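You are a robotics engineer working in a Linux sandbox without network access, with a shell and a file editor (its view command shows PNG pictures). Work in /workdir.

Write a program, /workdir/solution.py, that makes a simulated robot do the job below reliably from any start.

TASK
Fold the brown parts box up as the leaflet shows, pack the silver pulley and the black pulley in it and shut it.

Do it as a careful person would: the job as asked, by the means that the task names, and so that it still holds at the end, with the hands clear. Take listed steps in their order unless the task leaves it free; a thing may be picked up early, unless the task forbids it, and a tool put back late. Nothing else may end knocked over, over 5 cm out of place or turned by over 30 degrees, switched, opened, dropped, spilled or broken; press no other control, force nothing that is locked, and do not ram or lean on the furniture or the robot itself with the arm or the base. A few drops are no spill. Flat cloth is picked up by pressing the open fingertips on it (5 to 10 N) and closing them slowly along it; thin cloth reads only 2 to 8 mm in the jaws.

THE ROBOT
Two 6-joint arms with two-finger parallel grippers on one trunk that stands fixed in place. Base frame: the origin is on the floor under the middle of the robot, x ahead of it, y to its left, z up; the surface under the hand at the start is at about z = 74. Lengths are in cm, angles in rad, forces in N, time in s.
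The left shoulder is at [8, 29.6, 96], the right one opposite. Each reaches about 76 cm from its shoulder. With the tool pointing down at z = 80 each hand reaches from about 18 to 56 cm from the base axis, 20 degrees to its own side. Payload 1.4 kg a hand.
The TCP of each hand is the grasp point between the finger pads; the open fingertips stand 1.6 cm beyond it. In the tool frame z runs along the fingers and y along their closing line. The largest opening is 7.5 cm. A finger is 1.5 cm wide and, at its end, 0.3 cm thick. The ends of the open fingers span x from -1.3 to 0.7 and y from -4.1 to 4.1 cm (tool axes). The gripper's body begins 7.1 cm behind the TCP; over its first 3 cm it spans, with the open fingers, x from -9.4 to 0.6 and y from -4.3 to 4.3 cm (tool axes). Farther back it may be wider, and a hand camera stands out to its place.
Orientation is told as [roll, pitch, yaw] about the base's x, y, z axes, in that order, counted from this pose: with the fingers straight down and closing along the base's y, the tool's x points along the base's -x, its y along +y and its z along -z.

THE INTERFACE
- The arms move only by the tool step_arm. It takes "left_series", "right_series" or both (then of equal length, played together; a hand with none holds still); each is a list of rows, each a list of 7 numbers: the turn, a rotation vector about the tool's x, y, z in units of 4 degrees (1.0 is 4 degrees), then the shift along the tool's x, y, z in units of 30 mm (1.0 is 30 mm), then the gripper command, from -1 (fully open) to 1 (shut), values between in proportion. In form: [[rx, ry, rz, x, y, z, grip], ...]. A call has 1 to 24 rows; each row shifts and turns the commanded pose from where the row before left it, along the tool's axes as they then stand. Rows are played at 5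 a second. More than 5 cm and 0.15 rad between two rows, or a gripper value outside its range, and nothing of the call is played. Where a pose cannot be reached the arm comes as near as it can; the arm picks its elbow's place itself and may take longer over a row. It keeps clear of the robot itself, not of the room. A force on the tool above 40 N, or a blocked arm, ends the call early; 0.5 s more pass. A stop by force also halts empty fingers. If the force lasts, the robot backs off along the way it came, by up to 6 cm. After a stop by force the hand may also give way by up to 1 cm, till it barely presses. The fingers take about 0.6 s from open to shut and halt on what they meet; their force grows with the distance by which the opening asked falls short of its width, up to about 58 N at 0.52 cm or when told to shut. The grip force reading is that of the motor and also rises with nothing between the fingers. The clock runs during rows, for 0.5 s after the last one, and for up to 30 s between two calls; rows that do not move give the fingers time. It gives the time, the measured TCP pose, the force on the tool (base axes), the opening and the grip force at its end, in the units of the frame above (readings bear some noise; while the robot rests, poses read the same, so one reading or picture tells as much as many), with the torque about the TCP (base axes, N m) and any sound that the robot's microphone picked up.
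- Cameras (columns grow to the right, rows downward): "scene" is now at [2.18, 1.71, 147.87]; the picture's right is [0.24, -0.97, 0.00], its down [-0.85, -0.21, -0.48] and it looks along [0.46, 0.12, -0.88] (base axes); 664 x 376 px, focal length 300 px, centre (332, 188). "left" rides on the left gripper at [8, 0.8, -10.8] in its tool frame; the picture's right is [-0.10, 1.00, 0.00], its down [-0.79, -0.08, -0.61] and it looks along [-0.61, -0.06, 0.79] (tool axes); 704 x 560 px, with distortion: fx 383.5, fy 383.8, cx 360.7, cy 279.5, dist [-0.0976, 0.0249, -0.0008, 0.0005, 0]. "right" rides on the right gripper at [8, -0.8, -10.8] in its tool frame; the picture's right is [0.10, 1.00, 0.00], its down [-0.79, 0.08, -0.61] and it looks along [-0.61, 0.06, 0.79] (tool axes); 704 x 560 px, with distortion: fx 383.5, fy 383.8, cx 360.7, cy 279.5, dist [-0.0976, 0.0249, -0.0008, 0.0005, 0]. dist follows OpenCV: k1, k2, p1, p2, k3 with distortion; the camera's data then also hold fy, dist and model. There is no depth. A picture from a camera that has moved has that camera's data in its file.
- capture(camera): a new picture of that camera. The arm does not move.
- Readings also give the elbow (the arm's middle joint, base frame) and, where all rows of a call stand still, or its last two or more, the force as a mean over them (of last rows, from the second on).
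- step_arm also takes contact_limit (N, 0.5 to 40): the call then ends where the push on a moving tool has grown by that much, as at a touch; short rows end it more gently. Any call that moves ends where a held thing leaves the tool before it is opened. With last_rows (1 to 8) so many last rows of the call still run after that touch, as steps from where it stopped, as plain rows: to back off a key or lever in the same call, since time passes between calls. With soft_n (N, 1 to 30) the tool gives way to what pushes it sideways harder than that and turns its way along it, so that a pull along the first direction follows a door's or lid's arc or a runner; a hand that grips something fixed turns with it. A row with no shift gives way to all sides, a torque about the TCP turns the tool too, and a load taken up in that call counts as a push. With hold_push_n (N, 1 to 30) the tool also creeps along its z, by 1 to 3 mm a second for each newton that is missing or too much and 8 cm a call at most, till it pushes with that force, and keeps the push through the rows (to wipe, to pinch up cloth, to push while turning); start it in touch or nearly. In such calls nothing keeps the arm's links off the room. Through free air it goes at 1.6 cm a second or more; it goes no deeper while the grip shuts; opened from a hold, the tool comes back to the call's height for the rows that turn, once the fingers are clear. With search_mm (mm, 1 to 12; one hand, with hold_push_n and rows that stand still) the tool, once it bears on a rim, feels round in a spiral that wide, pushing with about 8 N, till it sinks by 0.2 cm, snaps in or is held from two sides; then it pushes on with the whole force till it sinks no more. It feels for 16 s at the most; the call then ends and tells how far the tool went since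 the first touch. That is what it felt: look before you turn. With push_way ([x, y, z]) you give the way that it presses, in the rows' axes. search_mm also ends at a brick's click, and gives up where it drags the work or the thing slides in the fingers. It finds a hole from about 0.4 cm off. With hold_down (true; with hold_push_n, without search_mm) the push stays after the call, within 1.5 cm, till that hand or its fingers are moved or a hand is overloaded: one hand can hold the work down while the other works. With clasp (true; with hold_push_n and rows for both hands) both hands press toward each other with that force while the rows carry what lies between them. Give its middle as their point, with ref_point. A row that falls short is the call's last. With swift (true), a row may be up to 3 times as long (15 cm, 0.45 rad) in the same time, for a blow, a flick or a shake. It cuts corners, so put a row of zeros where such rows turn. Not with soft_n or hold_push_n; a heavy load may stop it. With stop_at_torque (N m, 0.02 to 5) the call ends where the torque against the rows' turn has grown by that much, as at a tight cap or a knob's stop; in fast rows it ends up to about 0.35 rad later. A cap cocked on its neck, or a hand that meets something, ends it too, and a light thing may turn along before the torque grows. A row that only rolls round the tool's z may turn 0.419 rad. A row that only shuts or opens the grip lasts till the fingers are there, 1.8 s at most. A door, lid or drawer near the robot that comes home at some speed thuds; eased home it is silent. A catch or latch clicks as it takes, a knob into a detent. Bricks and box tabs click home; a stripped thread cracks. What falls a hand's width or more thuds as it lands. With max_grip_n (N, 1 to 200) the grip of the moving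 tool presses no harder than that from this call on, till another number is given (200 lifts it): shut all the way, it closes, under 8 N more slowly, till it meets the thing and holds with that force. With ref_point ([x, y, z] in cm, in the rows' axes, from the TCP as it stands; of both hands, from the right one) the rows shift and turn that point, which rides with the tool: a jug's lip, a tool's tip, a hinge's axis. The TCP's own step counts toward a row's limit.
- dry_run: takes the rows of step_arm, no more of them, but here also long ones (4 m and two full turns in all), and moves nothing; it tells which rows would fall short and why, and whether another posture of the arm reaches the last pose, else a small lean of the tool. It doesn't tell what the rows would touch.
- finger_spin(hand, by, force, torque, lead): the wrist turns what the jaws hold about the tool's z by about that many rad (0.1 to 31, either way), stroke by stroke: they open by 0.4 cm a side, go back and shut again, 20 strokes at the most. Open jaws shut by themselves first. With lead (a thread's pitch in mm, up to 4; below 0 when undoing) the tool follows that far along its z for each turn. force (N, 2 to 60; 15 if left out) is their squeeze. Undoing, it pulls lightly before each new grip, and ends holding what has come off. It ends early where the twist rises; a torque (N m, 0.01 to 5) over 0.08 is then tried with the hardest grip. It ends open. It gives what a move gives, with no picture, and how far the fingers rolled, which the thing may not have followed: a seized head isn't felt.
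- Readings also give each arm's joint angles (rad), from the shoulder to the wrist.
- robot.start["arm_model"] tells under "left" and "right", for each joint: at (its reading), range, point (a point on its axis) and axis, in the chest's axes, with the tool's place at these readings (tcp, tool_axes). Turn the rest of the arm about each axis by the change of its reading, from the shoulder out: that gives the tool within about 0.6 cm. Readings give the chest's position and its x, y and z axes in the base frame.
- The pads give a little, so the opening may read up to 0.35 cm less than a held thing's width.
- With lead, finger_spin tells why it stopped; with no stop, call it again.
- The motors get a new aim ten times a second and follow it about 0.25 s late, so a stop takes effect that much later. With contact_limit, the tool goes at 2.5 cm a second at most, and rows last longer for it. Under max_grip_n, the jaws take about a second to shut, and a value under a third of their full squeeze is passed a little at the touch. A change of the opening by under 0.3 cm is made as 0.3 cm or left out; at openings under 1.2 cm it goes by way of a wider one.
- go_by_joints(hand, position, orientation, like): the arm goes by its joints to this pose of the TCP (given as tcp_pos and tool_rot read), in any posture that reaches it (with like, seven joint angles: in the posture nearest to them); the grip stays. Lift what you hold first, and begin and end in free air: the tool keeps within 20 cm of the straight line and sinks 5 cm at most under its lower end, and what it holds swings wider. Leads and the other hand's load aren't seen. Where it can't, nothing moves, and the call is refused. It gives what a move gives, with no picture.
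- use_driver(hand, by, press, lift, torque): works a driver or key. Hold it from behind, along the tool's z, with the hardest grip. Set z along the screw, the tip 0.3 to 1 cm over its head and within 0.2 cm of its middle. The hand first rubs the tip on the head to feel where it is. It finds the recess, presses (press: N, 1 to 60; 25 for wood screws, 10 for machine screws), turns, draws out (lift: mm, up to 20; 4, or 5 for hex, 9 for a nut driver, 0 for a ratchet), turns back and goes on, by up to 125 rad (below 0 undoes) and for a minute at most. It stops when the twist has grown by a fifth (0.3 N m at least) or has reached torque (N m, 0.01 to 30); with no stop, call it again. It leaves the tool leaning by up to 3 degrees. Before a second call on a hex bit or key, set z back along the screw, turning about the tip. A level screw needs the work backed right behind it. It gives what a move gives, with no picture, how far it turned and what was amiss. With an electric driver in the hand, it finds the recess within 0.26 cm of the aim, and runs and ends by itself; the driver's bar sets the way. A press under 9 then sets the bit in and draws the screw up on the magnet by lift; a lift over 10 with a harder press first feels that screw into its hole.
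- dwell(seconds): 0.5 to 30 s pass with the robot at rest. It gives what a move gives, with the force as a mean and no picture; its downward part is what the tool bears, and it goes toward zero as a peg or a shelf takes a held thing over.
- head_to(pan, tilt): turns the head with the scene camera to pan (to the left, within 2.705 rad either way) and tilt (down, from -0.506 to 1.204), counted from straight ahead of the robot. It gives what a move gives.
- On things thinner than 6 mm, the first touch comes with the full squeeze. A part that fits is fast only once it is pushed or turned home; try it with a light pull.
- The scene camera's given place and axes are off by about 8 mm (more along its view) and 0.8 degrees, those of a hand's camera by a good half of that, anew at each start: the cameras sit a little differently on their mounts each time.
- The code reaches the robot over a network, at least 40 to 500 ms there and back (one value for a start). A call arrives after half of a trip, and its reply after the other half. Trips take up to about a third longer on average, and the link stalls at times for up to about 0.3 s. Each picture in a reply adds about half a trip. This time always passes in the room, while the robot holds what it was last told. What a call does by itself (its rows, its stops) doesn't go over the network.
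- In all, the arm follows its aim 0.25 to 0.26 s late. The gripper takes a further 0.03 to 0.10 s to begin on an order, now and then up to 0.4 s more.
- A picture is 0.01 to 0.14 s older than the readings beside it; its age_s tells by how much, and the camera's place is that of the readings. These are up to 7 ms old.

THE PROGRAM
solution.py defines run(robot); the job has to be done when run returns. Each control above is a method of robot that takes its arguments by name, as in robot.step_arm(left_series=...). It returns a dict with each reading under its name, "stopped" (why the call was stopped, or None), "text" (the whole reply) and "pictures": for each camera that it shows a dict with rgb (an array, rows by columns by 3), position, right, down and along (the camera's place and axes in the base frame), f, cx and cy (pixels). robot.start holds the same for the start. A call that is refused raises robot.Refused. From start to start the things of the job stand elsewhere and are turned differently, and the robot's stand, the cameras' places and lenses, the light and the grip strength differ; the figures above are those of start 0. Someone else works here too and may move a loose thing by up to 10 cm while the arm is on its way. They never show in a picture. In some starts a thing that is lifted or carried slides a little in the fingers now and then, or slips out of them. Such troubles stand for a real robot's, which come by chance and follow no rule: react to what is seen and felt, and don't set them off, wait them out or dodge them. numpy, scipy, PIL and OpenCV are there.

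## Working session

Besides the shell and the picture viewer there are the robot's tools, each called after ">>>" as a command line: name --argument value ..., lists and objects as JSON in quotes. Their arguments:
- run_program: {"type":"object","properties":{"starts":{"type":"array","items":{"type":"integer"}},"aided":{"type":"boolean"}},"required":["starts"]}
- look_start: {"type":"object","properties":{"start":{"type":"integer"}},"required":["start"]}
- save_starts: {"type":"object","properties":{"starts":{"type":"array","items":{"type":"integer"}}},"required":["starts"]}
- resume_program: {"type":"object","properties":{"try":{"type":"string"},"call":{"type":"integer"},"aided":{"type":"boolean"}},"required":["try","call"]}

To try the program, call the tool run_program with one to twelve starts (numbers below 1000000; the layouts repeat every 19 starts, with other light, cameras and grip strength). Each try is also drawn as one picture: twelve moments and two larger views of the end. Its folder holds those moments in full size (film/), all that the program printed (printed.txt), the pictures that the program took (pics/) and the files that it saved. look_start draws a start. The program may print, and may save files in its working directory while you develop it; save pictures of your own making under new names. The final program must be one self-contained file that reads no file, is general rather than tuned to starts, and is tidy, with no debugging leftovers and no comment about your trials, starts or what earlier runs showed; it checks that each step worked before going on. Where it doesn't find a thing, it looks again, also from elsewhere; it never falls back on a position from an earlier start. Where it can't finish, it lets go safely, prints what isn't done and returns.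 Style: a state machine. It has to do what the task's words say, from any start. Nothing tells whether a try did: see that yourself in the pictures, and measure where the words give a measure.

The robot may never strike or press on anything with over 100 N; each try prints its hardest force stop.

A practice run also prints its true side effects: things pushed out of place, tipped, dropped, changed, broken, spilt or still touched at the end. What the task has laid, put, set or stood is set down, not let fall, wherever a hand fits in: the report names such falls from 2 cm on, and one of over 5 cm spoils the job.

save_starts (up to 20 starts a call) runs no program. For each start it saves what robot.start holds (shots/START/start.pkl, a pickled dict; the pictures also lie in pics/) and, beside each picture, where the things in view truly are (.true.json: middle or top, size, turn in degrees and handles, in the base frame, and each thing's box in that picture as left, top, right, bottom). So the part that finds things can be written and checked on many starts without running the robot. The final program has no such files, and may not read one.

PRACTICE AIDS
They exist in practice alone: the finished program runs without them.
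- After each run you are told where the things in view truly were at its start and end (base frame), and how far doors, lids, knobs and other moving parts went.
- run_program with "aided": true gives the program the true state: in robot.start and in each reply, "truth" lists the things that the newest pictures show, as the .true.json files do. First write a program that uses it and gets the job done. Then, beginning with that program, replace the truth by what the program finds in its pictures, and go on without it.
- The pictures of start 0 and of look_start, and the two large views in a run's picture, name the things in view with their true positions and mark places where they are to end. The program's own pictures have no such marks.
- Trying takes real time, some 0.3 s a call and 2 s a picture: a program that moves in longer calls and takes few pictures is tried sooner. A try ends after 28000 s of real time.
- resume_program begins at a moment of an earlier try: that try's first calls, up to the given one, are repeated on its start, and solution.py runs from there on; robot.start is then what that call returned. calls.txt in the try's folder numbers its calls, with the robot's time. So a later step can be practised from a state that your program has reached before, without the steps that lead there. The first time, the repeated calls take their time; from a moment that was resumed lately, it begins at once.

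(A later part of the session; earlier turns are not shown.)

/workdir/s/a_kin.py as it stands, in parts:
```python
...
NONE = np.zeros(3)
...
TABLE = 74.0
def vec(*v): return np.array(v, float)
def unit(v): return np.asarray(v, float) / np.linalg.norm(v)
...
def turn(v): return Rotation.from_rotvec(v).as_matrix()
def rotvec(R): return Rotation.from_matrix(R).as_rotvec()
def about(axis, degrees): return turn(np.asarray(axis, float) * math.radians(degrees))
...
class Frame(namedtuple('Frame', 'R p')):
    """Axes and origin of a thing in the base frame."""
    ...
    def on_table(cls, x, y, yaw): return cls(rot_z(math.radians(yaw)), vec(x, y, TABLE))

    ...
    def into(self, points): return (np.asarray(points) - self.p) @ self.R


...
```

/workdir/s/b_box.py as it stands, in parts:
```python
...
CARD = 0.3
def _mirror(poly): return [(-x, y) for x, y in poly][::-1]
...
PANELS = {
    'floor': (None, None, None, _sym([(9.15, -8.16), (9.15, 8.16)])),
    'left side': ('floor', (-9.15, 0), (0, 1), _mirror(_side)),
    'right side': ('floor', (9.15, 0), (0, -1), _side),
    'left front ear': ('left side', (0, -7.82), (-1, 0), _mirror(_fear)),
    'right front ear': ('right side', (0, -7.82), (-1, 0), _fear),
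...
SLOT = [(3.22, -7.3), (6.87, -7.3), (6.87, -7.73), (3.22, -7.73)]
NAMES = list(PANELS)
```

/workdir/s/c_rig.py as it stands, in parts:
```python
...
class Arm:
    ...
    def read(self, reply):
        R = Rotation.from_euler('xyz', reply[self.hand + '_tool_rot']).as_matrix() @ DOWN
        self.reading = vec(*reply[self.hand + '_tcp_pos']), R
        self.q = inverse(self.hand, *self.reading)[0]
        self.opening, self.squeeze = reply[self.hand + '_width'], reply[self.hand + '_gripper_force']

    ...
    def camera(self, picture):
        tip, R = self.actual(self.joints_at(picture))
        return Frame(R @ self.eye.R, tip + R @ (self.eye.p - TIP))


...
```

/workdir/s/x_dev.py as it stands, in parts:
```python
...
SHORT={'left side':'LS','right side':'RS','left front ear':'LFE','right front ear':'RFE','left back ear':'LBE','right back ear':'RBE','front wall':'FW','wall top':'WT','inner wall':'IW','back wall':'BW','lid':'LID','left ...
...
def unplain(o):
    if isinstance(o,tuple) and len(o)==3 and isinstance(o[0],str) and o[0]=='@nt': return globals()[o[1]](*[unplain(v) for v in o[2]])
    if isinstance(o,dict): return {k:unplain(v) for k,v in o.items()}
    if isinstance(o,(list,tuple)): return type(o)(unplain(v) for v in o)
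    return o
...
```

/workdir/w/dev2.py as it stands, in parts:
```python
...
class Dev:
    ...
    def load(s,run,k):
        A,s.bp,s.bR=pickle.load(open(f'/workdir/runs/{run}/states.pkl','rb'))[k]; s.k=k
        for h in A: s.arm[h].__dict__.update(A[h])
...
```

View /workdir/w/a.png

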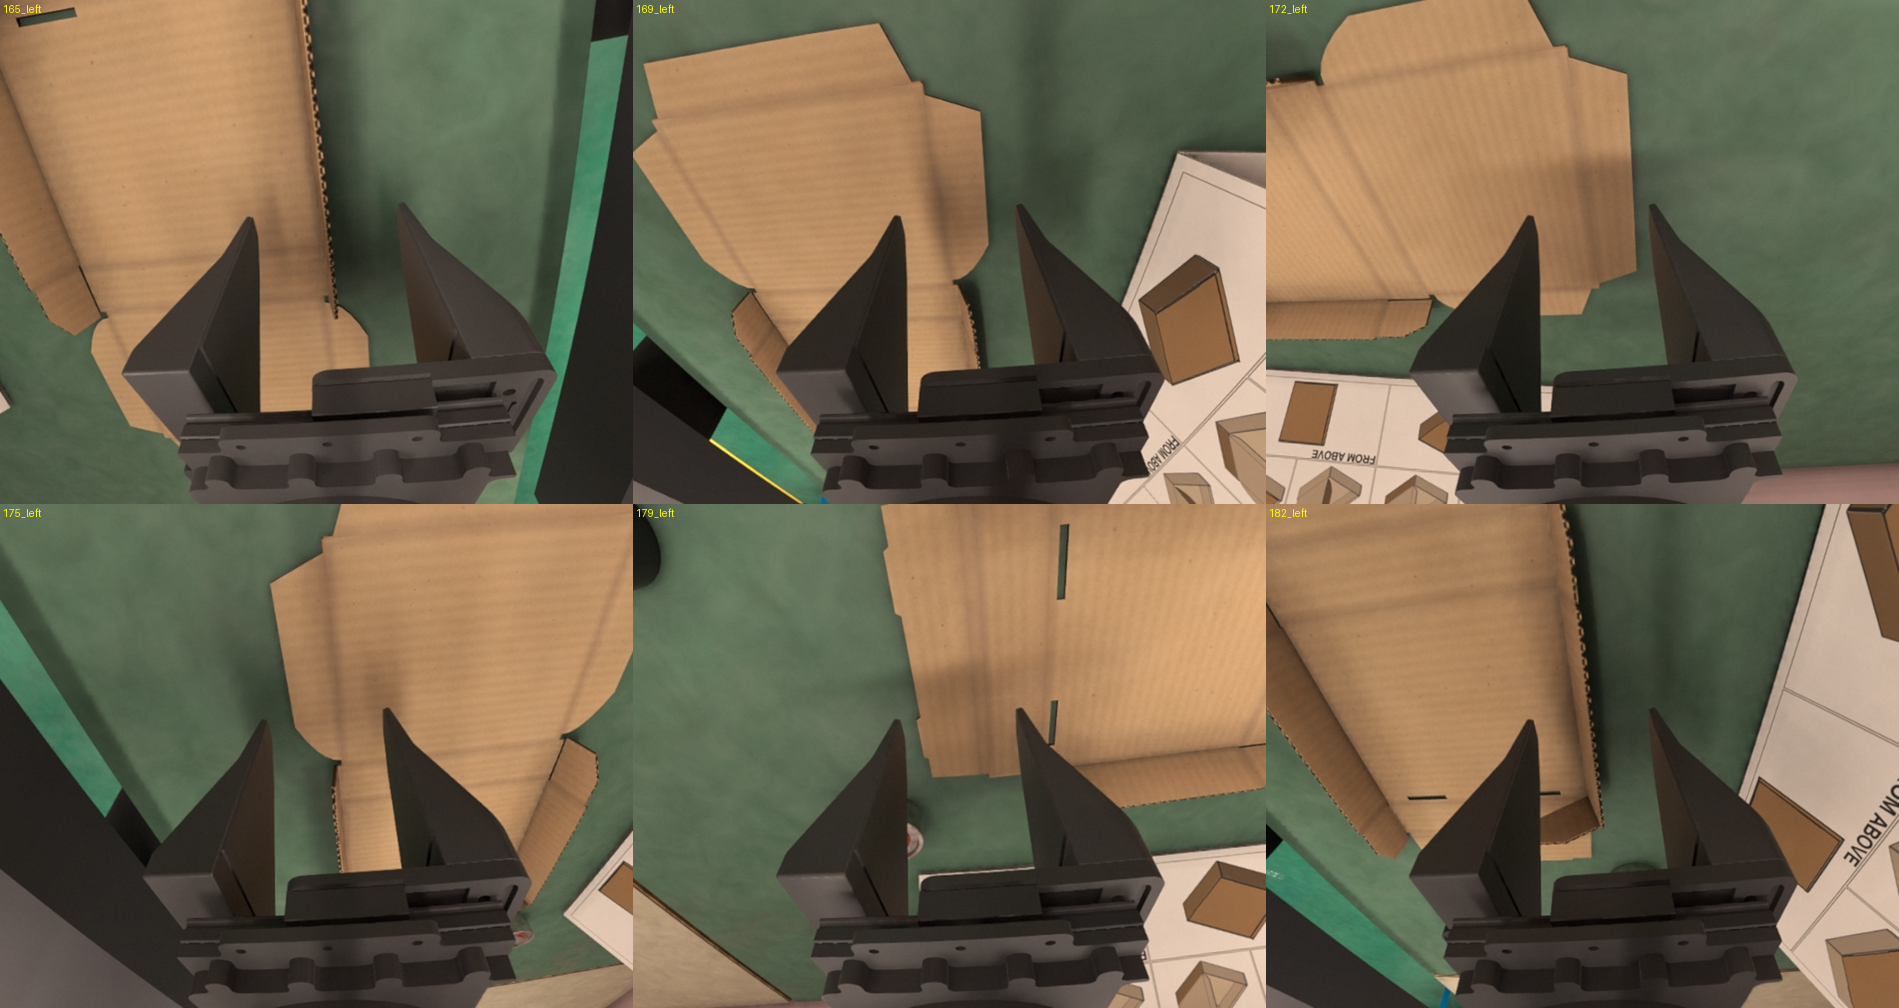

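```bash
cd /workdir; sed -n 40,80p w/ctl.py; grep -n "def calib" -A32 w/dev2.py; python3 - <<'E'
import pickle,glob,numpy as np,cv2
p=pickle.load(open('runs/044_start6/view_122_scene.pkl','rb'))['pic']; print({k:v for k,v in p.items() if k!='rgb'})
p=pickle.load(open('runs/044_start6/view_123_left.pkl','rb'))['pic']; print({k:v for k,v in p.items() if k!='rgb'})
for s in range(19):
    st=pickle.load(open(f'shots/{s}/start.pkl','rb')); o=''
    for c in ('scene','left'):
        I=cv2.GaussianBlur(st['pictures'][c]['rgb'].astype('f4'),(0,0),1.5).reshape(-1,3)+1
        a=np.log(I[:,0]/I[:,1]); b=np.log(I[:,1]/I[:,2])
        card=(a>0.13)&(b>0.22)&(I[:,0]>100); mat=(a<-0.12)&(b>0.12)&(I[:,1]>50)
        white=(I.min(1)>170)
        f=lambda m: '(%.2f %.2f %3.0f n%5d)'%(np.median(a[m]),np.median(b[m]),np.median(I[m,1]),m.sum()) if m.sum()>50 else '(none)                '
        o+=f' {c} card{f(card)} mat{f(mat)}'+(f' wh{f(white)}' if c=='scene' else '')
    print(s,o)
E
```

```text
        q = self.joints_for(tip, R)
        q = q + jacobian(self.side, q)[:3].T @ push / 100 / STIFF
        return fk(self.side, q)[:2]
    def felt(self):
        """Force that the motors put on the fingertips, joint friction included."""
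        tau = (ik(self.side, *self.aim)[0] - self.q) * STIFF; w = 1 / np.array([.3, .6, .6, .08, .08, .08])
        return np.linalg.lstsq(jacobian(self.side, self.q)[:3].T / 100 * w[:, None], tau * w, rcond=None)[0]
    def set_fingertips(self, pic, width):
        K = K_of(pic); half = width / 2 + 0.1
        seen = [finger_apex(pic['rgb'], project(K, self.mount_R.T @ (APEX + [0, s * half, 0] - self.mount_t))) for s in (-1, 1)]
        if seen[0] is None or seen[1] is None: return False
        rays = unproject(K, seen); r = rays @ self.mount_R.T
        depth = np.linalg.lstsq(np.c_[-r[0], r[1]], [0, 2 * half, 0], rcond=None)[0]
        self.apex = depth @ rays / 2; self.cam_t = APEX - self.cam_R @ self.apex
        return True
    def calibrate(self, views):
        """views: (joint readings, camera axes, camera place) as measured on the blank."""
        def misfit(v):
            out = [v[:6] / [0.05, 0.015, 0.015, 0.04, 0.04, 0.03], v[6:9] / 3.0, v[9:] / 0.008]
            for q, Rc, pc in views:
                p, R, _ = fk(self.side, q + v[:6])
                out += [(pc + Rc @ self.apex - p - R @ APEX - v[6:9]) / 0.08, rotvec(Rc @ (R @ turn(v[9:]) @ self.mount_R).T) / 0.003]
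            return np.concatenate(out)
        fit = least_squares(misfit, np.zeros(12), loss='soft_l1', f_scale=2.0); v = fit.x
        self.offset, self.shift = v[:6], v[6:9]
        self.cam_R = turn(v[9:]) @ self.mount_R; self.cam_t = APEX - self.cam_R @ self.apex
        self.goal = self.actual(ik(self.side, *self.aim)[0])
        return float(np.sqrt(np.mean(fit.fun[12:] ** 2)))
87:    def calib(s,h,poses):
88-        a=s.arm[h]; views=[]
89-        for i,(p,R) in enumerate(poses):
90-            s.go(h,[(p,R,7.5 if not hasattr(a,'apex') else 0),(p,R)],quiet=True); pic=s.cap(h)
91-            if not hasattr(a,'apex'): print('tips',a.set_fingertips(pic,s.r[h+'_width']))
92-            Rw,pw=a.camera(pic); Rc,tc,n,e,cov=fit_flat(pic,Rw.T@s.bR,Rw.T@(s.bp-pw))
93-            if n>60:
94-                Rt=s.bR@Rc.T; views.append((a.joints_at(pic),Rt,s.bp-Rt@tc))
95-                if hasattr(a,'apex'): rms=a.calibrate(views)
96-            else: print('weak view',n)
97-        print(h,'calibrated',len(views),rms,np.degrees(a.offset),a.shift); s.snap()
98-def low(R,w):
99-    return min((R@V(x,y,0))[2] for x in(-.71,.7) for y in(-w/2-.15,w/2+.15))
{'position': array([  1.76,  -1.51, 147.46]), 'right': array([-0.2308, -0.973 ,  0.    ]), 'down': array([-0.8809,  0.2089, -0.4247]), 'along': array([ 0.4132, -0.098 , -0.9053]), 'f': 266.7, 'cx': 332.0, 'cy': 188.0, 'age_s': 0.047}
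{'position': array([29.69, 10.34, 95.59]), 'right': array([-0.9903,  0.1386, -0.    ]), 'down': array([0.1273, 0.9092, 0.3963]), 'along': array([ 0.0549,  0.3924, -0.9181]), 'f': 383.5, 'cx': 360.7, 'cy': 279.5, 'fy': 383.8, 'dist': array([-0.0976,  0.0249, -0.0008,  0.0005,  0.    ]), 'model': 'radial', 'age_s': 0.027}
0  scene card(0.19 0.25 143 n15187) mat(-0.24 0.17 100 n53616) wh(0.03 -0.00 220 n22391) left card(0.14 0.26 139 n20107) mat(-0.31 0.15 110 n120047)
1  scene card(0.19 0.27 161 n28485) mat(-0.65 0.24 123 n82191) wh(0.05 0.05 211 n17418) left card(0.23 0.26 159 n98527) mat(-0.18 0.18 106 n130700)
2  scene card(0.23 0.28 147 n19386) mat(-0.20 0.21 112 n46164) wh(0.03 0.02 219 n27757) left card(0.20 0.26 185 n119569) mat(-0.21 0.18 138 n125408)
3  scene card(0.18 0.27 152 n19607) mat(-0.70 0.24 123 n72254) wh(0.05 0.03 201 n20392) left card(0.21 0.29 164 n59892) mat(-0.21 0.21 133 n185180)
4  scene card(0.23 0.30 144 n16950) mat(-0.19 0.22 105 n50082) wh(0.02 0.02 247 n17491) left card(0.22 0.29 165 n70220) mat(-0.21 0.22 115 n167154)
5  scene card(0.23 0.31 129 n23100) mat(-0.54 0.26 108 n80229) wh(0.02 0.04 229 n 6858) left card(0.24 0.30 156 n77020) mat(-0.17 0.22 117 n153820)
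6  scene card(0.23 0.32 143 n14798) mat(-0.49 0.24 111 n60804) wh(0.00 0.00 254 n19256) left card(0.26 0.34 143 n135778) mat(-0.16 0.25 103 n109953)
7  scene card(0.21 0.29 187 n18055) mat(-0.64 0.25 135 n51744) wh(0.06 0.08 219 n35470) left card(0.18 0.27 177 n116635) mat(-0.25 0.21 123 n135887)
8  scene card(0.23 0.31 134 n16967) mat(-0.22 0.22 102 n45337) wh(0.03 0.02 249 n17800) left card(0.22 0.30 138 n103748) mat(-0.20 0.21  99 n121236)
9  scene card(0.23 0.27 115 n12637) mat(-0.24 0.19  93 n68901) wh(0.05 0.02 214 n 9415) left card(0.19 0.24 135 n72359) mat(-0.25 0.14 107 n133584)
10  scene card(0.21 0.31 153 n15634) mat(-0.56 0.24 115 n80785) wh(0.03 0.04 216 n23760) left card(0.22 0.32 137 n123090) mat(-0.21 0.23  97 n120246)
11  scene card(0.20 0.24 197 n13728) mat(-0.22 0.18 138 n52713) wh(0.05 0.01 222 n59155) left card(0.15 0.24 197 n29733) mat(-0.24 0.17 146 n173470)
12  scene card(0.20 0.29 147 n15205) mat(-0.66 0.23 110 n61144) wh(0.01 0.00 241 n20768) left card(0.20 0.28 167 n102174) mat(-0.22 0.19 123 n133986)
13  scene card(0.20 0.29 150 n26522) mat(-0.58 0.24 109 n72518) wh(0.05 0.03 208 n18331) left card(0.21 0.29 155 n105346) mat(-0.22 0.21 117 n155175)
14  scene card(0.25 0.31 149 n15185) mat(-0.60 0.24 111 n61790) wh(0.05 0.03 217 n17632) left card(0.24 0.34 135 n121158) mat(-0.19 0.26  97 n143870)
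15  scene card(0.21 0.30 158 n17858) mat(-0.23 0.22 113 n64565) wh(0.03 0.02 231 n25386) left card(0.19 0.27 159 n111291) mat(-0.24 0.19 112 n135570)
16  scene card(0.20 0.30 149 n19640) mat(-0.23 0.20 116 n53595) wh(0.04 0.02 210 n39507) left card(0.21 0.33 162 n146781) mat(-0.22 0.24 115 n79625)
17  scene card(0.22 0.29 152 n29995) mat(-0.65 0.28 122 n69061) wh(0.10 0.06 215 n23708) left card(0.28 0.35 128 n84373) mat(-0.15 0.26 102 n154372)
18  scene card(0.20 0.27 165 n17887) mat(-0.67 0.22 123 n77585) wh(0.05 0.01 209 n25353) left card(0.21 0.29 156 n93881) mat(-0.21 0.24  97 n150169)
```

```bash
cd /workdir; cat >> s/b_box.py <<'E'
PARENT = [NAMES.index(PANELS[name][0]) if name != 'floor' else 0 for name in NAMES]
HINGE = np.array([(0, 0, 0)] + [(*PANELS[name][1], 0) for name in NAMES[1:]], float)
AXIS = np.array([(0, 0, 0)] + [(*PANELS[name][2], 0) for name in NAMES[1:]], float)
CARRIES = np.eye(len(NAMES), dtype=bool)        # [i, j]: crease i moves panel j
for _i in range(1, len(NAMES)):
    CARRIES[:, _i] |= CARRIES[:, PARENT[_i]]


def half_planes(outline):
    hull = cv2.convexHull(np.array(outline, 'f4'))[:, 0].astype(float)
    normals = [unit([b[1] - a[1], a[0] - b[0]]) for a, b in zip(hull, np.roll(hull, -1, 0))]
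    return np.resize([[*n, -n @ a] for n, a in zip(normals, hull)], (8, 3))


BOUNDS = np.array([half_planes(PANELS[name][3]) for name in NAMES])


def outline_points(gap=0.4):
    """Points round each panel: place, way out, panel, and their crease (0 on a cut edge, -1 at a slot)."""
    rows = []
    for i, outline in [(i, PANELS[name][3]) for i, name in enumerate(NAMES)] + [(0, SLOT), (0, _mirror(SLOT))]:
        for a, b in zip(np.array(outline), np.roll(outline, -1, 0)):
            n, count = unit([b[1] - a[1], a[0] - b[0]]), int(np.linalg.norm(b - a) / gap)
            for p in a + np.outer((np.arange(count) + 0.5) / max(count, 1), b - a):
                beside = [j for j in np.nonzero((BOUNDS @ [*(p + 0.03 * n), 1]).max(1) < 0)[0] if j != i]
                rows.append([*p, 0, *n, 0, i, -1 if len(outline) == 4 and abs(p[1] + 7.5) < 0.3 and i == 0 and abs(p[0]) < 7 else max(i, beside[0]) if beside else 0])
    rows = np.array(rows)
    return rows[:, :3], rows[:, 3:6], rows[:, 6].astype(int), rows[:, 7].astype(int)


RIM, RIM_OUT, RIM_PANEL, RIM_CREASE = outline_points()


class Shape:
    """The box in its own frame, with its creases at given angles."""

    def __init__(self, angles):
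        self.angles = np.array([0] + [angles[name] for name in NAMES[1:]], float)
        self.R, self.p = Rotation.from_rotvec(AXIS * np.radians(self.angles)[:, None]).as_matrix(), np.zeros((len(NAMES), 3))
        self.p[0] = Z * CARD / 2
        for i, parent in list(enumerate(PARENT))[1:]:
            self.p[i] = self.p[parent] + self.R[parent] @ (HINGE[i] - self.R[i] @ HINGE[i])
            self.R[i] = self.R[parent] @ self.R[i]

    def frame(self, name): return Frame(self.R[NAMES.index(name)], self.p[NAMES.index(name)])

    def hits(self, eye, rays):
        """How far along each ray the plane of each panel is met within its outline."""
        start, way = np.einsum('ikj,ik->ij', self.R, eye - self.p)[:, None], rays @ self.R
        far = -start[..., 2] / (way[..., 2] + 1e-12)
        met = (start + far[..., None] * way) * [1, 1, 0] + Z
        return np.where((far > 0) & ((met @ BOUNDS.transpose(0, 2, 1)).max(-1) < 0), far, np.inf)
E
cat > s/d_eye.py <<'E'
# ---------------------------------------------------------------- seeing the box

Edges = namedtuple('Edges', 'points pixels across panel sign bare gated')


def disc(size): return cv2.getStructuringElement(cv2.MORPH_ELLIPSE, (size, size))


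class View:
    """A picture with the place of its camera, and the box as that camera has it."""

    def __init__(self, picture, camera, box=None):
        self.camera, self.box, self.rgb = camera, box, picture['rgb']
        self.focal, self.centre = vec(picture['f'], picture.get('fy', picture['f'])), vec(picture['cx'], picture['cy'])
        self.lens, self.close = vec(*picture.get('dist', np.zeros(5))), 'dist' in picture
        self.size = vec(*self.rgb.shape[1::-1])
        soft = cv2.GaussianBlur(self.rgb.astype('f4'), (0, 0), 1.0 if self.close else 0.6) + 2
        self.red, self.warm = np.log(soft[..., 0] / soft[..., 1]), np.log(soft[..., 1] / soft[..., 2])
        brown = (self.red > 0.06) & (self.red + self.warm > 0.3)
        self.level = float(np.percentile(soft[..., 0][brown], 75)) if brown.sum() > 50 else 180.0
        self.card, self.mat = brown & (soft[..., 0] > 0.3 * self.level), (self.red < -0.04) & (self.warm > 0.08)
        foreign = cv2.morphologyEx((~self.card & ~self.mat).astype('u1'), cv2.MORPH_OPEN, disc(9 if self.close else 5))
        shade = cv2.GaussianBlur(self.rgb.astype('f4'), (0, 0), 0.7) @ np.array([1, -0.4, -0.2], 'f4') / self.level
        self.layers = np.dstack([shade, self.card, self.mat, cv2.dilate(foreign, disc(9 if self.close else 3))]).astype('f4')

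    def project(self, points):
        seen = self.camera.into(points)
        u, v = np.moveaxis(np.clip(seen[..., :2] / np.maximum(seen[..., 2:], 1e-3), -1.6, 1.6), -1, 0)
        (k1, k2, p1, p2, _), r2 = self.lens, u * u + v * v
        k = 1 + k1 * r2 + k2 * r2 * r2
        return np.stack([u * k + 2 * p1 * u * v + p2 * (r2 + 2 * u * u), v * k + p1 * (r2 + 2 * v * v) + 2 * p2 * u * v], -1) * self.focal + self.centre

    def rays(self, pixels):
        flat = cv2.undistortPoints(((np.reshape(pixels, (-1, 1, 2)) - self.centre) / self.focal), np.eye(3), self.lens)[:, 0]
        return np.c_[flat, np.ones(len(flat))] @ self.camera.R.T

    def on_level(self, pixels, z):
        rays = self.rays(pixels)
        return self.camera.p + rays * (z - self.camera.p[2]) / np.minimum(rays[:, 2:], -1e-3)

    def shows(self, pixels, margin=6): return ((pixels > margin) & (pixels < self.size - margin)).all(-1)

    @staticmethod
    def sample(image, pixels):
        pixels = pixels.astype('f4')
        return cv2.remap(image, pixels[..., 0], pixels[..., 1], cv2.INTER_LINEAR, borderMode=cv2.BORDER_REPLICATE)

    def edges(self, shape):
        """The edges of the box that this camera should see, and what each should look like."""
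        eye, R = self.box.into(self.camera.p), shape.R[RIM_PANEL]
        side = np.sign(np.einsum('ij,ij->i', eye - shape.p, shape.R[:, :, 2]))[RIM_PANEL]
        bend = np.where(RIM_CREASE > 0, shape.angles[RIM_CREASE], 0)
        back = CARD / 2 * np.tan(np.radians(np.clip(bend * side, 0, 120)) / 2)
        out, up = np.einsum('nij,nj->ni', R, RIM_OUT), R[:, :, 2] * side[:, None]
        near = np.einsum('nij,nj->ni', R, RIM) + shape.p[RIM_PANEL] - out * back[:, None] + up * CARD / 2
        sight = (eye - near) / np.linalg.norm(eye - near, axis=1, keepdims=True)
        facing, cut = np.sum(sight * up, 1), (RIM_CREASE == 0) & (np.sum(sight * out, 1) > 0.15)
        keep = (RIM_CREASE <= 0) | ((np.abs(bend) > 25) & (facing > 0.15))
        far = keep & cut & self.close & (np.sum(sight * out, 1) > 0.5)
        index = np.r_[np.nonzero(keep)[0], np.nonzero(far)[0]]
        points, beyond = np.r_[near[keep], (near - up * CARD)[far]], np.r_[(near - up * CARD * cut[:, None])[keep], (near - up * CARD)[far]]
        out, up, is_far = out[index], up[index], np.arange(len(index)) >= keep.sum()
        pixels = self.project(self.box.out(points))
        along = self.project(self.box.out(points + 0.05 * np.cross(out, up))) - pixels
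        across = along[:, ::-1] * [1, -1] / (np.linalg.norm(along, axis=1, keepdims=True) + 1e-9)
        across *= np.sign(np.sum(across * (self.project(self.box.out(points + 0.05 * (out - up * cut[index, None]))) - pixels), 1))[:, None]
        hits = shape.hits(eye, points - eye)
        hits[RIM_PANEL[index], np.arange(len(index))] = np.inf
        seen = self.shows(pixels) & (hits.min(0) > 1 - 0.1 / np.linalg.norm(points - eye, axis=1)) & (np.linalg.norm(along, axis=1) > 0.05)
        behind = self.rays(self.project(self.box.out(beyond)) + across * (4 if self.close else 1.5)) @ self.box.R
        bare, slot = np.isinf(shape.hits(eye, behind).min(0)), RIM_CREASE[index] < 0
        sign = np.where(is_far, -1, np.where(bare | slot | cut[index], 1, 0))
        seen &= ~(is_far & bare) & (self.close | ~slot)
        return Edges(*(a[seen] for a in (points, pixels, across, RIM_PANEL[index], sign, bare, ~slot)))

    def answers(self, edges, reach):
        """Offsets across each edge in pixels, how well the picture shows it at each, and whether it is in the clear."""
        look = 24 if self.close else 8
        steps = np.arange(-2 * reach - look, 2 * reach + look + 1) / 2
        shade, card, mat, hidden = np.moveaxis(self.sample(self.layers, edges.pixels[:, None] + edges.across[:, None] * steps[:, None]), -1, 0)

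        def at(layer, shift): return layer[:, look + shift:len(steps) - look + shift]
        def ahead(layer): return np.max([at(layer, shift) for shift in range(4, look + 1, 4)], 0)
        drop, sign = at(shade, -2) - at(shade, 2), edges.sign[:, None]
        fitting = np.where(sign < 0, at(card, 5), at(card, -5) * np.where(edges.bare[:, None], ahead(mat), ahead(card)))
        clear = at(hidden, 0) < 0.5
        strength = np.where(sign == 0, 0.8 * np.abs(drop), sign * drop) * np.where(edges.gated[:, None], fitting, 1) * clear
        return steps[look:-look], strength, clear[:, 2 * reach]

    def agreement(self, shape):
        """How well the picture bears out the edges of this shape: for each, from below 0 up to 1, and its panel."""
        edges = self.edges(shape)
        if not len(edges.panel):
            return np.zeros(0), edges.panel
        _, strength, clear = self.answers(edges, 2 if self.close else 1)
        return (np.minimum(strength.max(1) / 0.1, 1.35) - 0.35)[clear], edges.panel[clear]

    def matches(self, shape, reach, ignored):
        """The edges of the shape, each with the pixel where the picture shows it, and a weight."""
        edges = self.edges(shape)
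        edges = Edges(*(a[~ignored[edges.panel] & (edges.bare | (reach <= 6))] for a in edges))
        if not len(edges.panel):
            return edges, np.zeros(0), np.zeros(0)
        steps, strength, _ = self.answers(edges, reach)
        best = np.argmax((strength * np.exp(-0.5 * (steps / reach) ** 2))[:, 1:-1], 1) + 1
        a, b, c = (strength[np.arange(len(best)), best + d] for d in (-1, 0, 1))
        offset = steps[best] + 0.25 * np.clip((a - c) / np.minimum(a - 2 * b + c, -1e-6), -2, 2)
        weight = np.clip((b - 0.025) / 0.1, 0, 1) * np.where(edges.bare, 1, 0.5)
        return edges, np.sum(edges.across * edges.pixels, 1) + offset, weight


def fit_box(views, angles, doubt, reaches, ignored=()):
    """Move the box in each view, and bend its creases, till its edges lie on those in the pictures."""
    n, first = 6 * len(views), vec(0, *(angles[name] for name in NAMES[1:]))
    left_out = CARRIES[[NAMES.index(name) for name in ignored]].any(0)
    firmness = np.r_[np.tile(1 / vec(0.02, 0.02, 0.06, 1.5, 1.5, 0.6), len(views)), 1, [1 / doubt[name] for name in NAMES[1:]]] ** 2
    state, starts = np.zeros(n + len(NAMES)), [view.box for view in views]
    shape = Shape(angles)
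    for reach in reaches:
        found = [view.matches(shape, reach if view.close else math.ceil(reach / 3), left_out) for view in views]
        flat = [np.einsum('nji,nj->ni', shape.R[edges.panel], edges.points - shape.p[edges.panel]) for edges, _, _ in found]
        for _ in range(3):
            normal, slope = np.diag(firmness), firmness * state
            axes, hinges = np.einsum('ijk,ik->ij', shape.R, AXIS), np.einsum('ijk,ik->ij', shape.R, HINGE) + shape.p
            for v, (view, (edges, target, weight)) in enumerate(zip(views, found)):
                points = np.einsum('nij,nj->ni', shape.R[edges.panel], flat[v]) + shape.p[edges.panel]
                where = [np.sum(edges.across * view.project(view.box.out(points + d)), 1) for d in (NONE, *0.01 * np.eye(3))]
                miss, lean = where[0] - target, (np.array(where[1:]) - where[0]).T / 0.01
                J = np.zeros((len(miss), len(state)))
                J[:, 6 * v:6 * v + 6] = np.c_[np.cross(points, lean), lean]
                J[:, n:] = np.einsum('ni,nji->nj', lean, np.cross(axes, points[:, None] - hinges)) * CARRIES[:, edges.panel].T * math.pi / 180
                scale = max(0.6, (reach if view.close else reach / 3) / 5)
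                weight = weight / (1 + (miss / scale) ** 2) / (2 * scale) ** 2
                normal, slope = normal + J.T @ (J * weight[:, None]), slope + J.T @ (weight * miss)
            state = state - np.linalg.solve(normal, slope)
            for view, start, change in zip(views, starts, state[:n].reshape(-1, 6)):
                view.box = Frame(start.R @ turn(change[:3]), start.out(change[3:]))
            angles = dict(zip(NAMES[1:], (first + state[n:])[1:]))
            shape = Shape(angles)
    return angles


def scan_angle(views, angles, names, low, high):
    """The angle, shared by the named creases, that the pictures bear out best."""
    carried = CARRIES[NAMES.index(names[0])]
    lever = np.abs(np.cross(RIM[carried[RIM_PANEL]] - HINGE[NAMES.index(names[0])], AXIS[NAMES.index(names[0])])).max()
    trials = [{**angles, **dict.fromkeys(names, a / len(names))} for a in np.arange(low, high, 9 / lever)]
    return max(trials, key=lambda trial: sum(view.agreement(Shape(trial))[0].sum() * (1 if view.close else 0.6) for view in views))


def search_box(view, angles, xs, ys, yaws):
    """The place on the table where the box's outline best parts brown from the rest."""
    shape = Shape(angles)
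    edges = view.edges(shape)
    pick = np.nonzero(edges.bare)[0][::3]
    rays = [view.rays(edges.pixels[pick] + edges.across[pick] * d) @ view.box.R for d in (-3, 3)]
    eye = view.box.into(view.camera.p)
    depth = view.camera.into(view.box.out(edges.points[pick]))[:, 2:]
    points = np.concatenate([eye + ray * depth for ray in rays])
    contrast = cv2.GaussianBlur(view.card.astype('f4') - view.mat, (0, 0), 2)
    places = np.array([(x, y, TABLE) for x in xs for y in ys])
    scores = []
    for yaw in yaws:
        pixels = view.project(places[:, None] + points @ about(Z, yaw).T)
        values = view.sample(contrast, pixels) * view.shows(pixels, 0)
        scores.append(values[:, :len(pick)].mean(1) - values[:, len(pick):].mean(1))
    i, j = np.unravel_index(np.argmax(scores), np.shape(scores))
    return Frame.on_table(*places[j, :2], yaws[i]), scores[i][j] / 2

E
cat > w/off.py <<'E'
import sys,glob,pickle,time
src=''.join(open(f).read() for f in sorted(glob.glob('/workdir/s/[a-x]_*.py')))
exec(src)
def loadv(f):
    d=unplain(pickle.load(open(f,'rb'))); p=d['pic']
    cam=d['eye'] or Frame(np.array([p['right'],p['down'],p['along']]).T,p['position'])
    return View(p,cam,d['box']),d
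def draw(v,angles,sc=1):
    im=cv2.resize(v.rgb,None,fx=sc,fy=sc,interpolation=cv2.INTER_CUBIC); sh=Shape(angles); e=v.edges(sh)
    if not len(e.panel): return im
    _,st,cl=v.answers(e,2 if v.close else 1)
    for p,s,c,b,g in zip(e.pixels,st.max(1),cl,e.bare,e.sign):
        col=(0,0,255) if not c else (255,0,0) if s<0.035 else (0,255,0) if b else (255,255,0) if g==1 else (0,255,255) if g<0 else (255,255,255)
        cv2.circle(im,tuple(np.round(((p+.5)*sc-.5)*16).astype(int).tolist()),int(14 if sc==1 else 20),col,-1,cv2.LINE_AA,4)
    return im
def mont(ims,cols,out='/workdir/w/a.png'):
    H=max(i.shape[0] for i in ims);W=max(i.shape[1] for i in ims); o=np.zeros((H*((len(ims)+cols-1)//cols),W*cols,3),'u1')
    for k,i in enumerate(ims): o[k//cols*H:k//cols*H+i.shape[0],k%cols*W:k%cols*W+i.shape[1]]=i
    cv2.imwrite(out,o[...,::-1])
def ang(A): return ' '.join(f'{SHORT[k]}={A[k]:.1f}' for k in A if abs(A[k])>1.5)
E
cat > w/t1.py <<'E'
exec(open('/workdir/w/off.py').read())
ims=[]
for f in sorted(glob.glob('/workdir/runs/044_start6/view*')):
    v,d=loadv(f); t=time.time()
    A=fit_box([v],d['angles'],{k:4 if abs(a)>3 else 0.7 for k,a in d['angles'].items()},(24,12,6,3,2))
    sc,_=v.agreement(Shape(A))
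    print(f[-16:],d['box'].into(v.box.p),np.degrees(rotvec(d['box'].R.T@v.box.R)),ang(A),'n',len(sc),'%.2f'%sc.mean(),'%.2fs'%(time.time()-t))
    if v.close: ims.append(draw(v,A)[:420])
mont(ims[:4],2)
E
python3 w/t1.py
```

```text
ew_122_scene.pkl [ 0.39  1.16 -0.24] [1.49 1.83 1.25] LS=82.1 RS=69.6 RFE=72.8 n 468 0.54 0.06s
iew_123_left.pkl [-0.34  0.35 -0.29] [-0.11 -0.2  -0.18] LS=80.3 RS=68.8 RFE=75.9 n 301 0.49 0.05s
ew_126_scene.pkl [ 0.59  1.17 -0.31] [2.01 1.7  1.09] LS=82.8 RS=72.6 RFE=73.2 n 559 0.58 0.05s
iew_127_left.pkl [-0.21  0.28 -0.39] [0.59 0.09 0.11] LS=78.6 RS=69.8 RFE=75.9 n 289 0.77 0.07s
ew_129_scene.pkl [ 0.62  1.15 -0.32] [2.08 1.7  1.22] LS=82.8 RS=72.9 RFE=73.0 n 558 0.57 0.06s
iew_130_left.pkl [-0.12  0.39 -0.55] [0.59 0.37 0.17] LS=80.6 RS=68.7 RFE=75.9 n 261 0.69 0.06s
ew_132_scene.pkl [ 0.66  1.16 -0.38] [2.03 2.38 1.01] LS=82.6 RS=72.3 RFE=73.1 n 513 0.55 0.06s
iew_133_left.pkl [-0.39  0.05 -0.49] [ 0.63  0.14 -0.11] LS=79.4 RS=68.8 RFE=75.7 n 273 0.60 0.07s
ew_136_scene.pkl [ 0.6   1.22 -0.01] [1.   1.54 0.74] LS=81.4 RS=76.7 RFE=75.8 n 355 0.51 0.06s
iew_137_left.pkl [ 0.26  0.04 -0.01] [-0.38 -0.03 -0.1 ] LS=81.3 RS=68.1 RFE=75.9 n 198 0.63 0.06s
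ew_139_scene.pkl [ 0.87  1.17 -0.8 ] [1.2  1.85 0.41] LS=82.2 RS=71.8 RFE=73.3 n 466 0.46 0.08s
iew_140_left.pkl [ 0.11  0.11 -0.12] [ 0.37 -0.02 -0.05] LS=78.4 RS=70.9 RFE=76.0 n 379 0.50 0.07s
```

View /workdir/w/a.png

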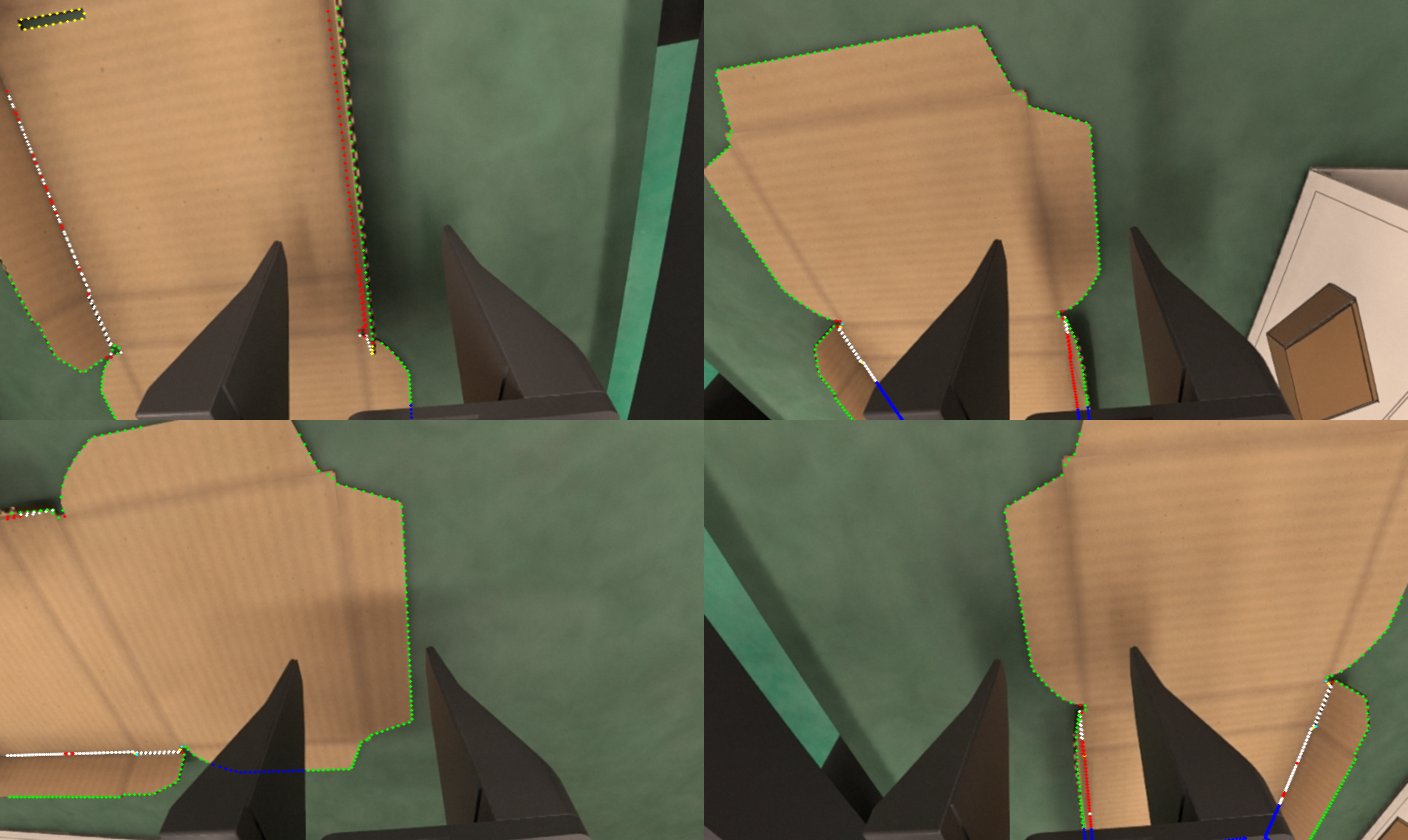

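```bash
cd /workdir; cat > w/t2.py <<'E'
exec(open('/workdir/w/off.py').read())
ims=[]
for f,box in (('123_left',(300,0,400,100)),('123_left',(10,0,110,100)),('140_left',(290,280,390,380)),('127_left',(310,50,410,150)),('127_left',(100,300,200,400)),('137_left',(480,260,580,360))):
    v,d=loadv(f'/workdir/runs/044_start6/view_{f}.pkl')
    ims.append(cv2.resize(v.rgb[box[1]:box[3],box[0]:box[2]],None,fx=4,fy=4,interpolation=cv2.INTER_CUBIC))
mont(ims,3)
E
python3 w/t2.py
```

```text
(no output)
```

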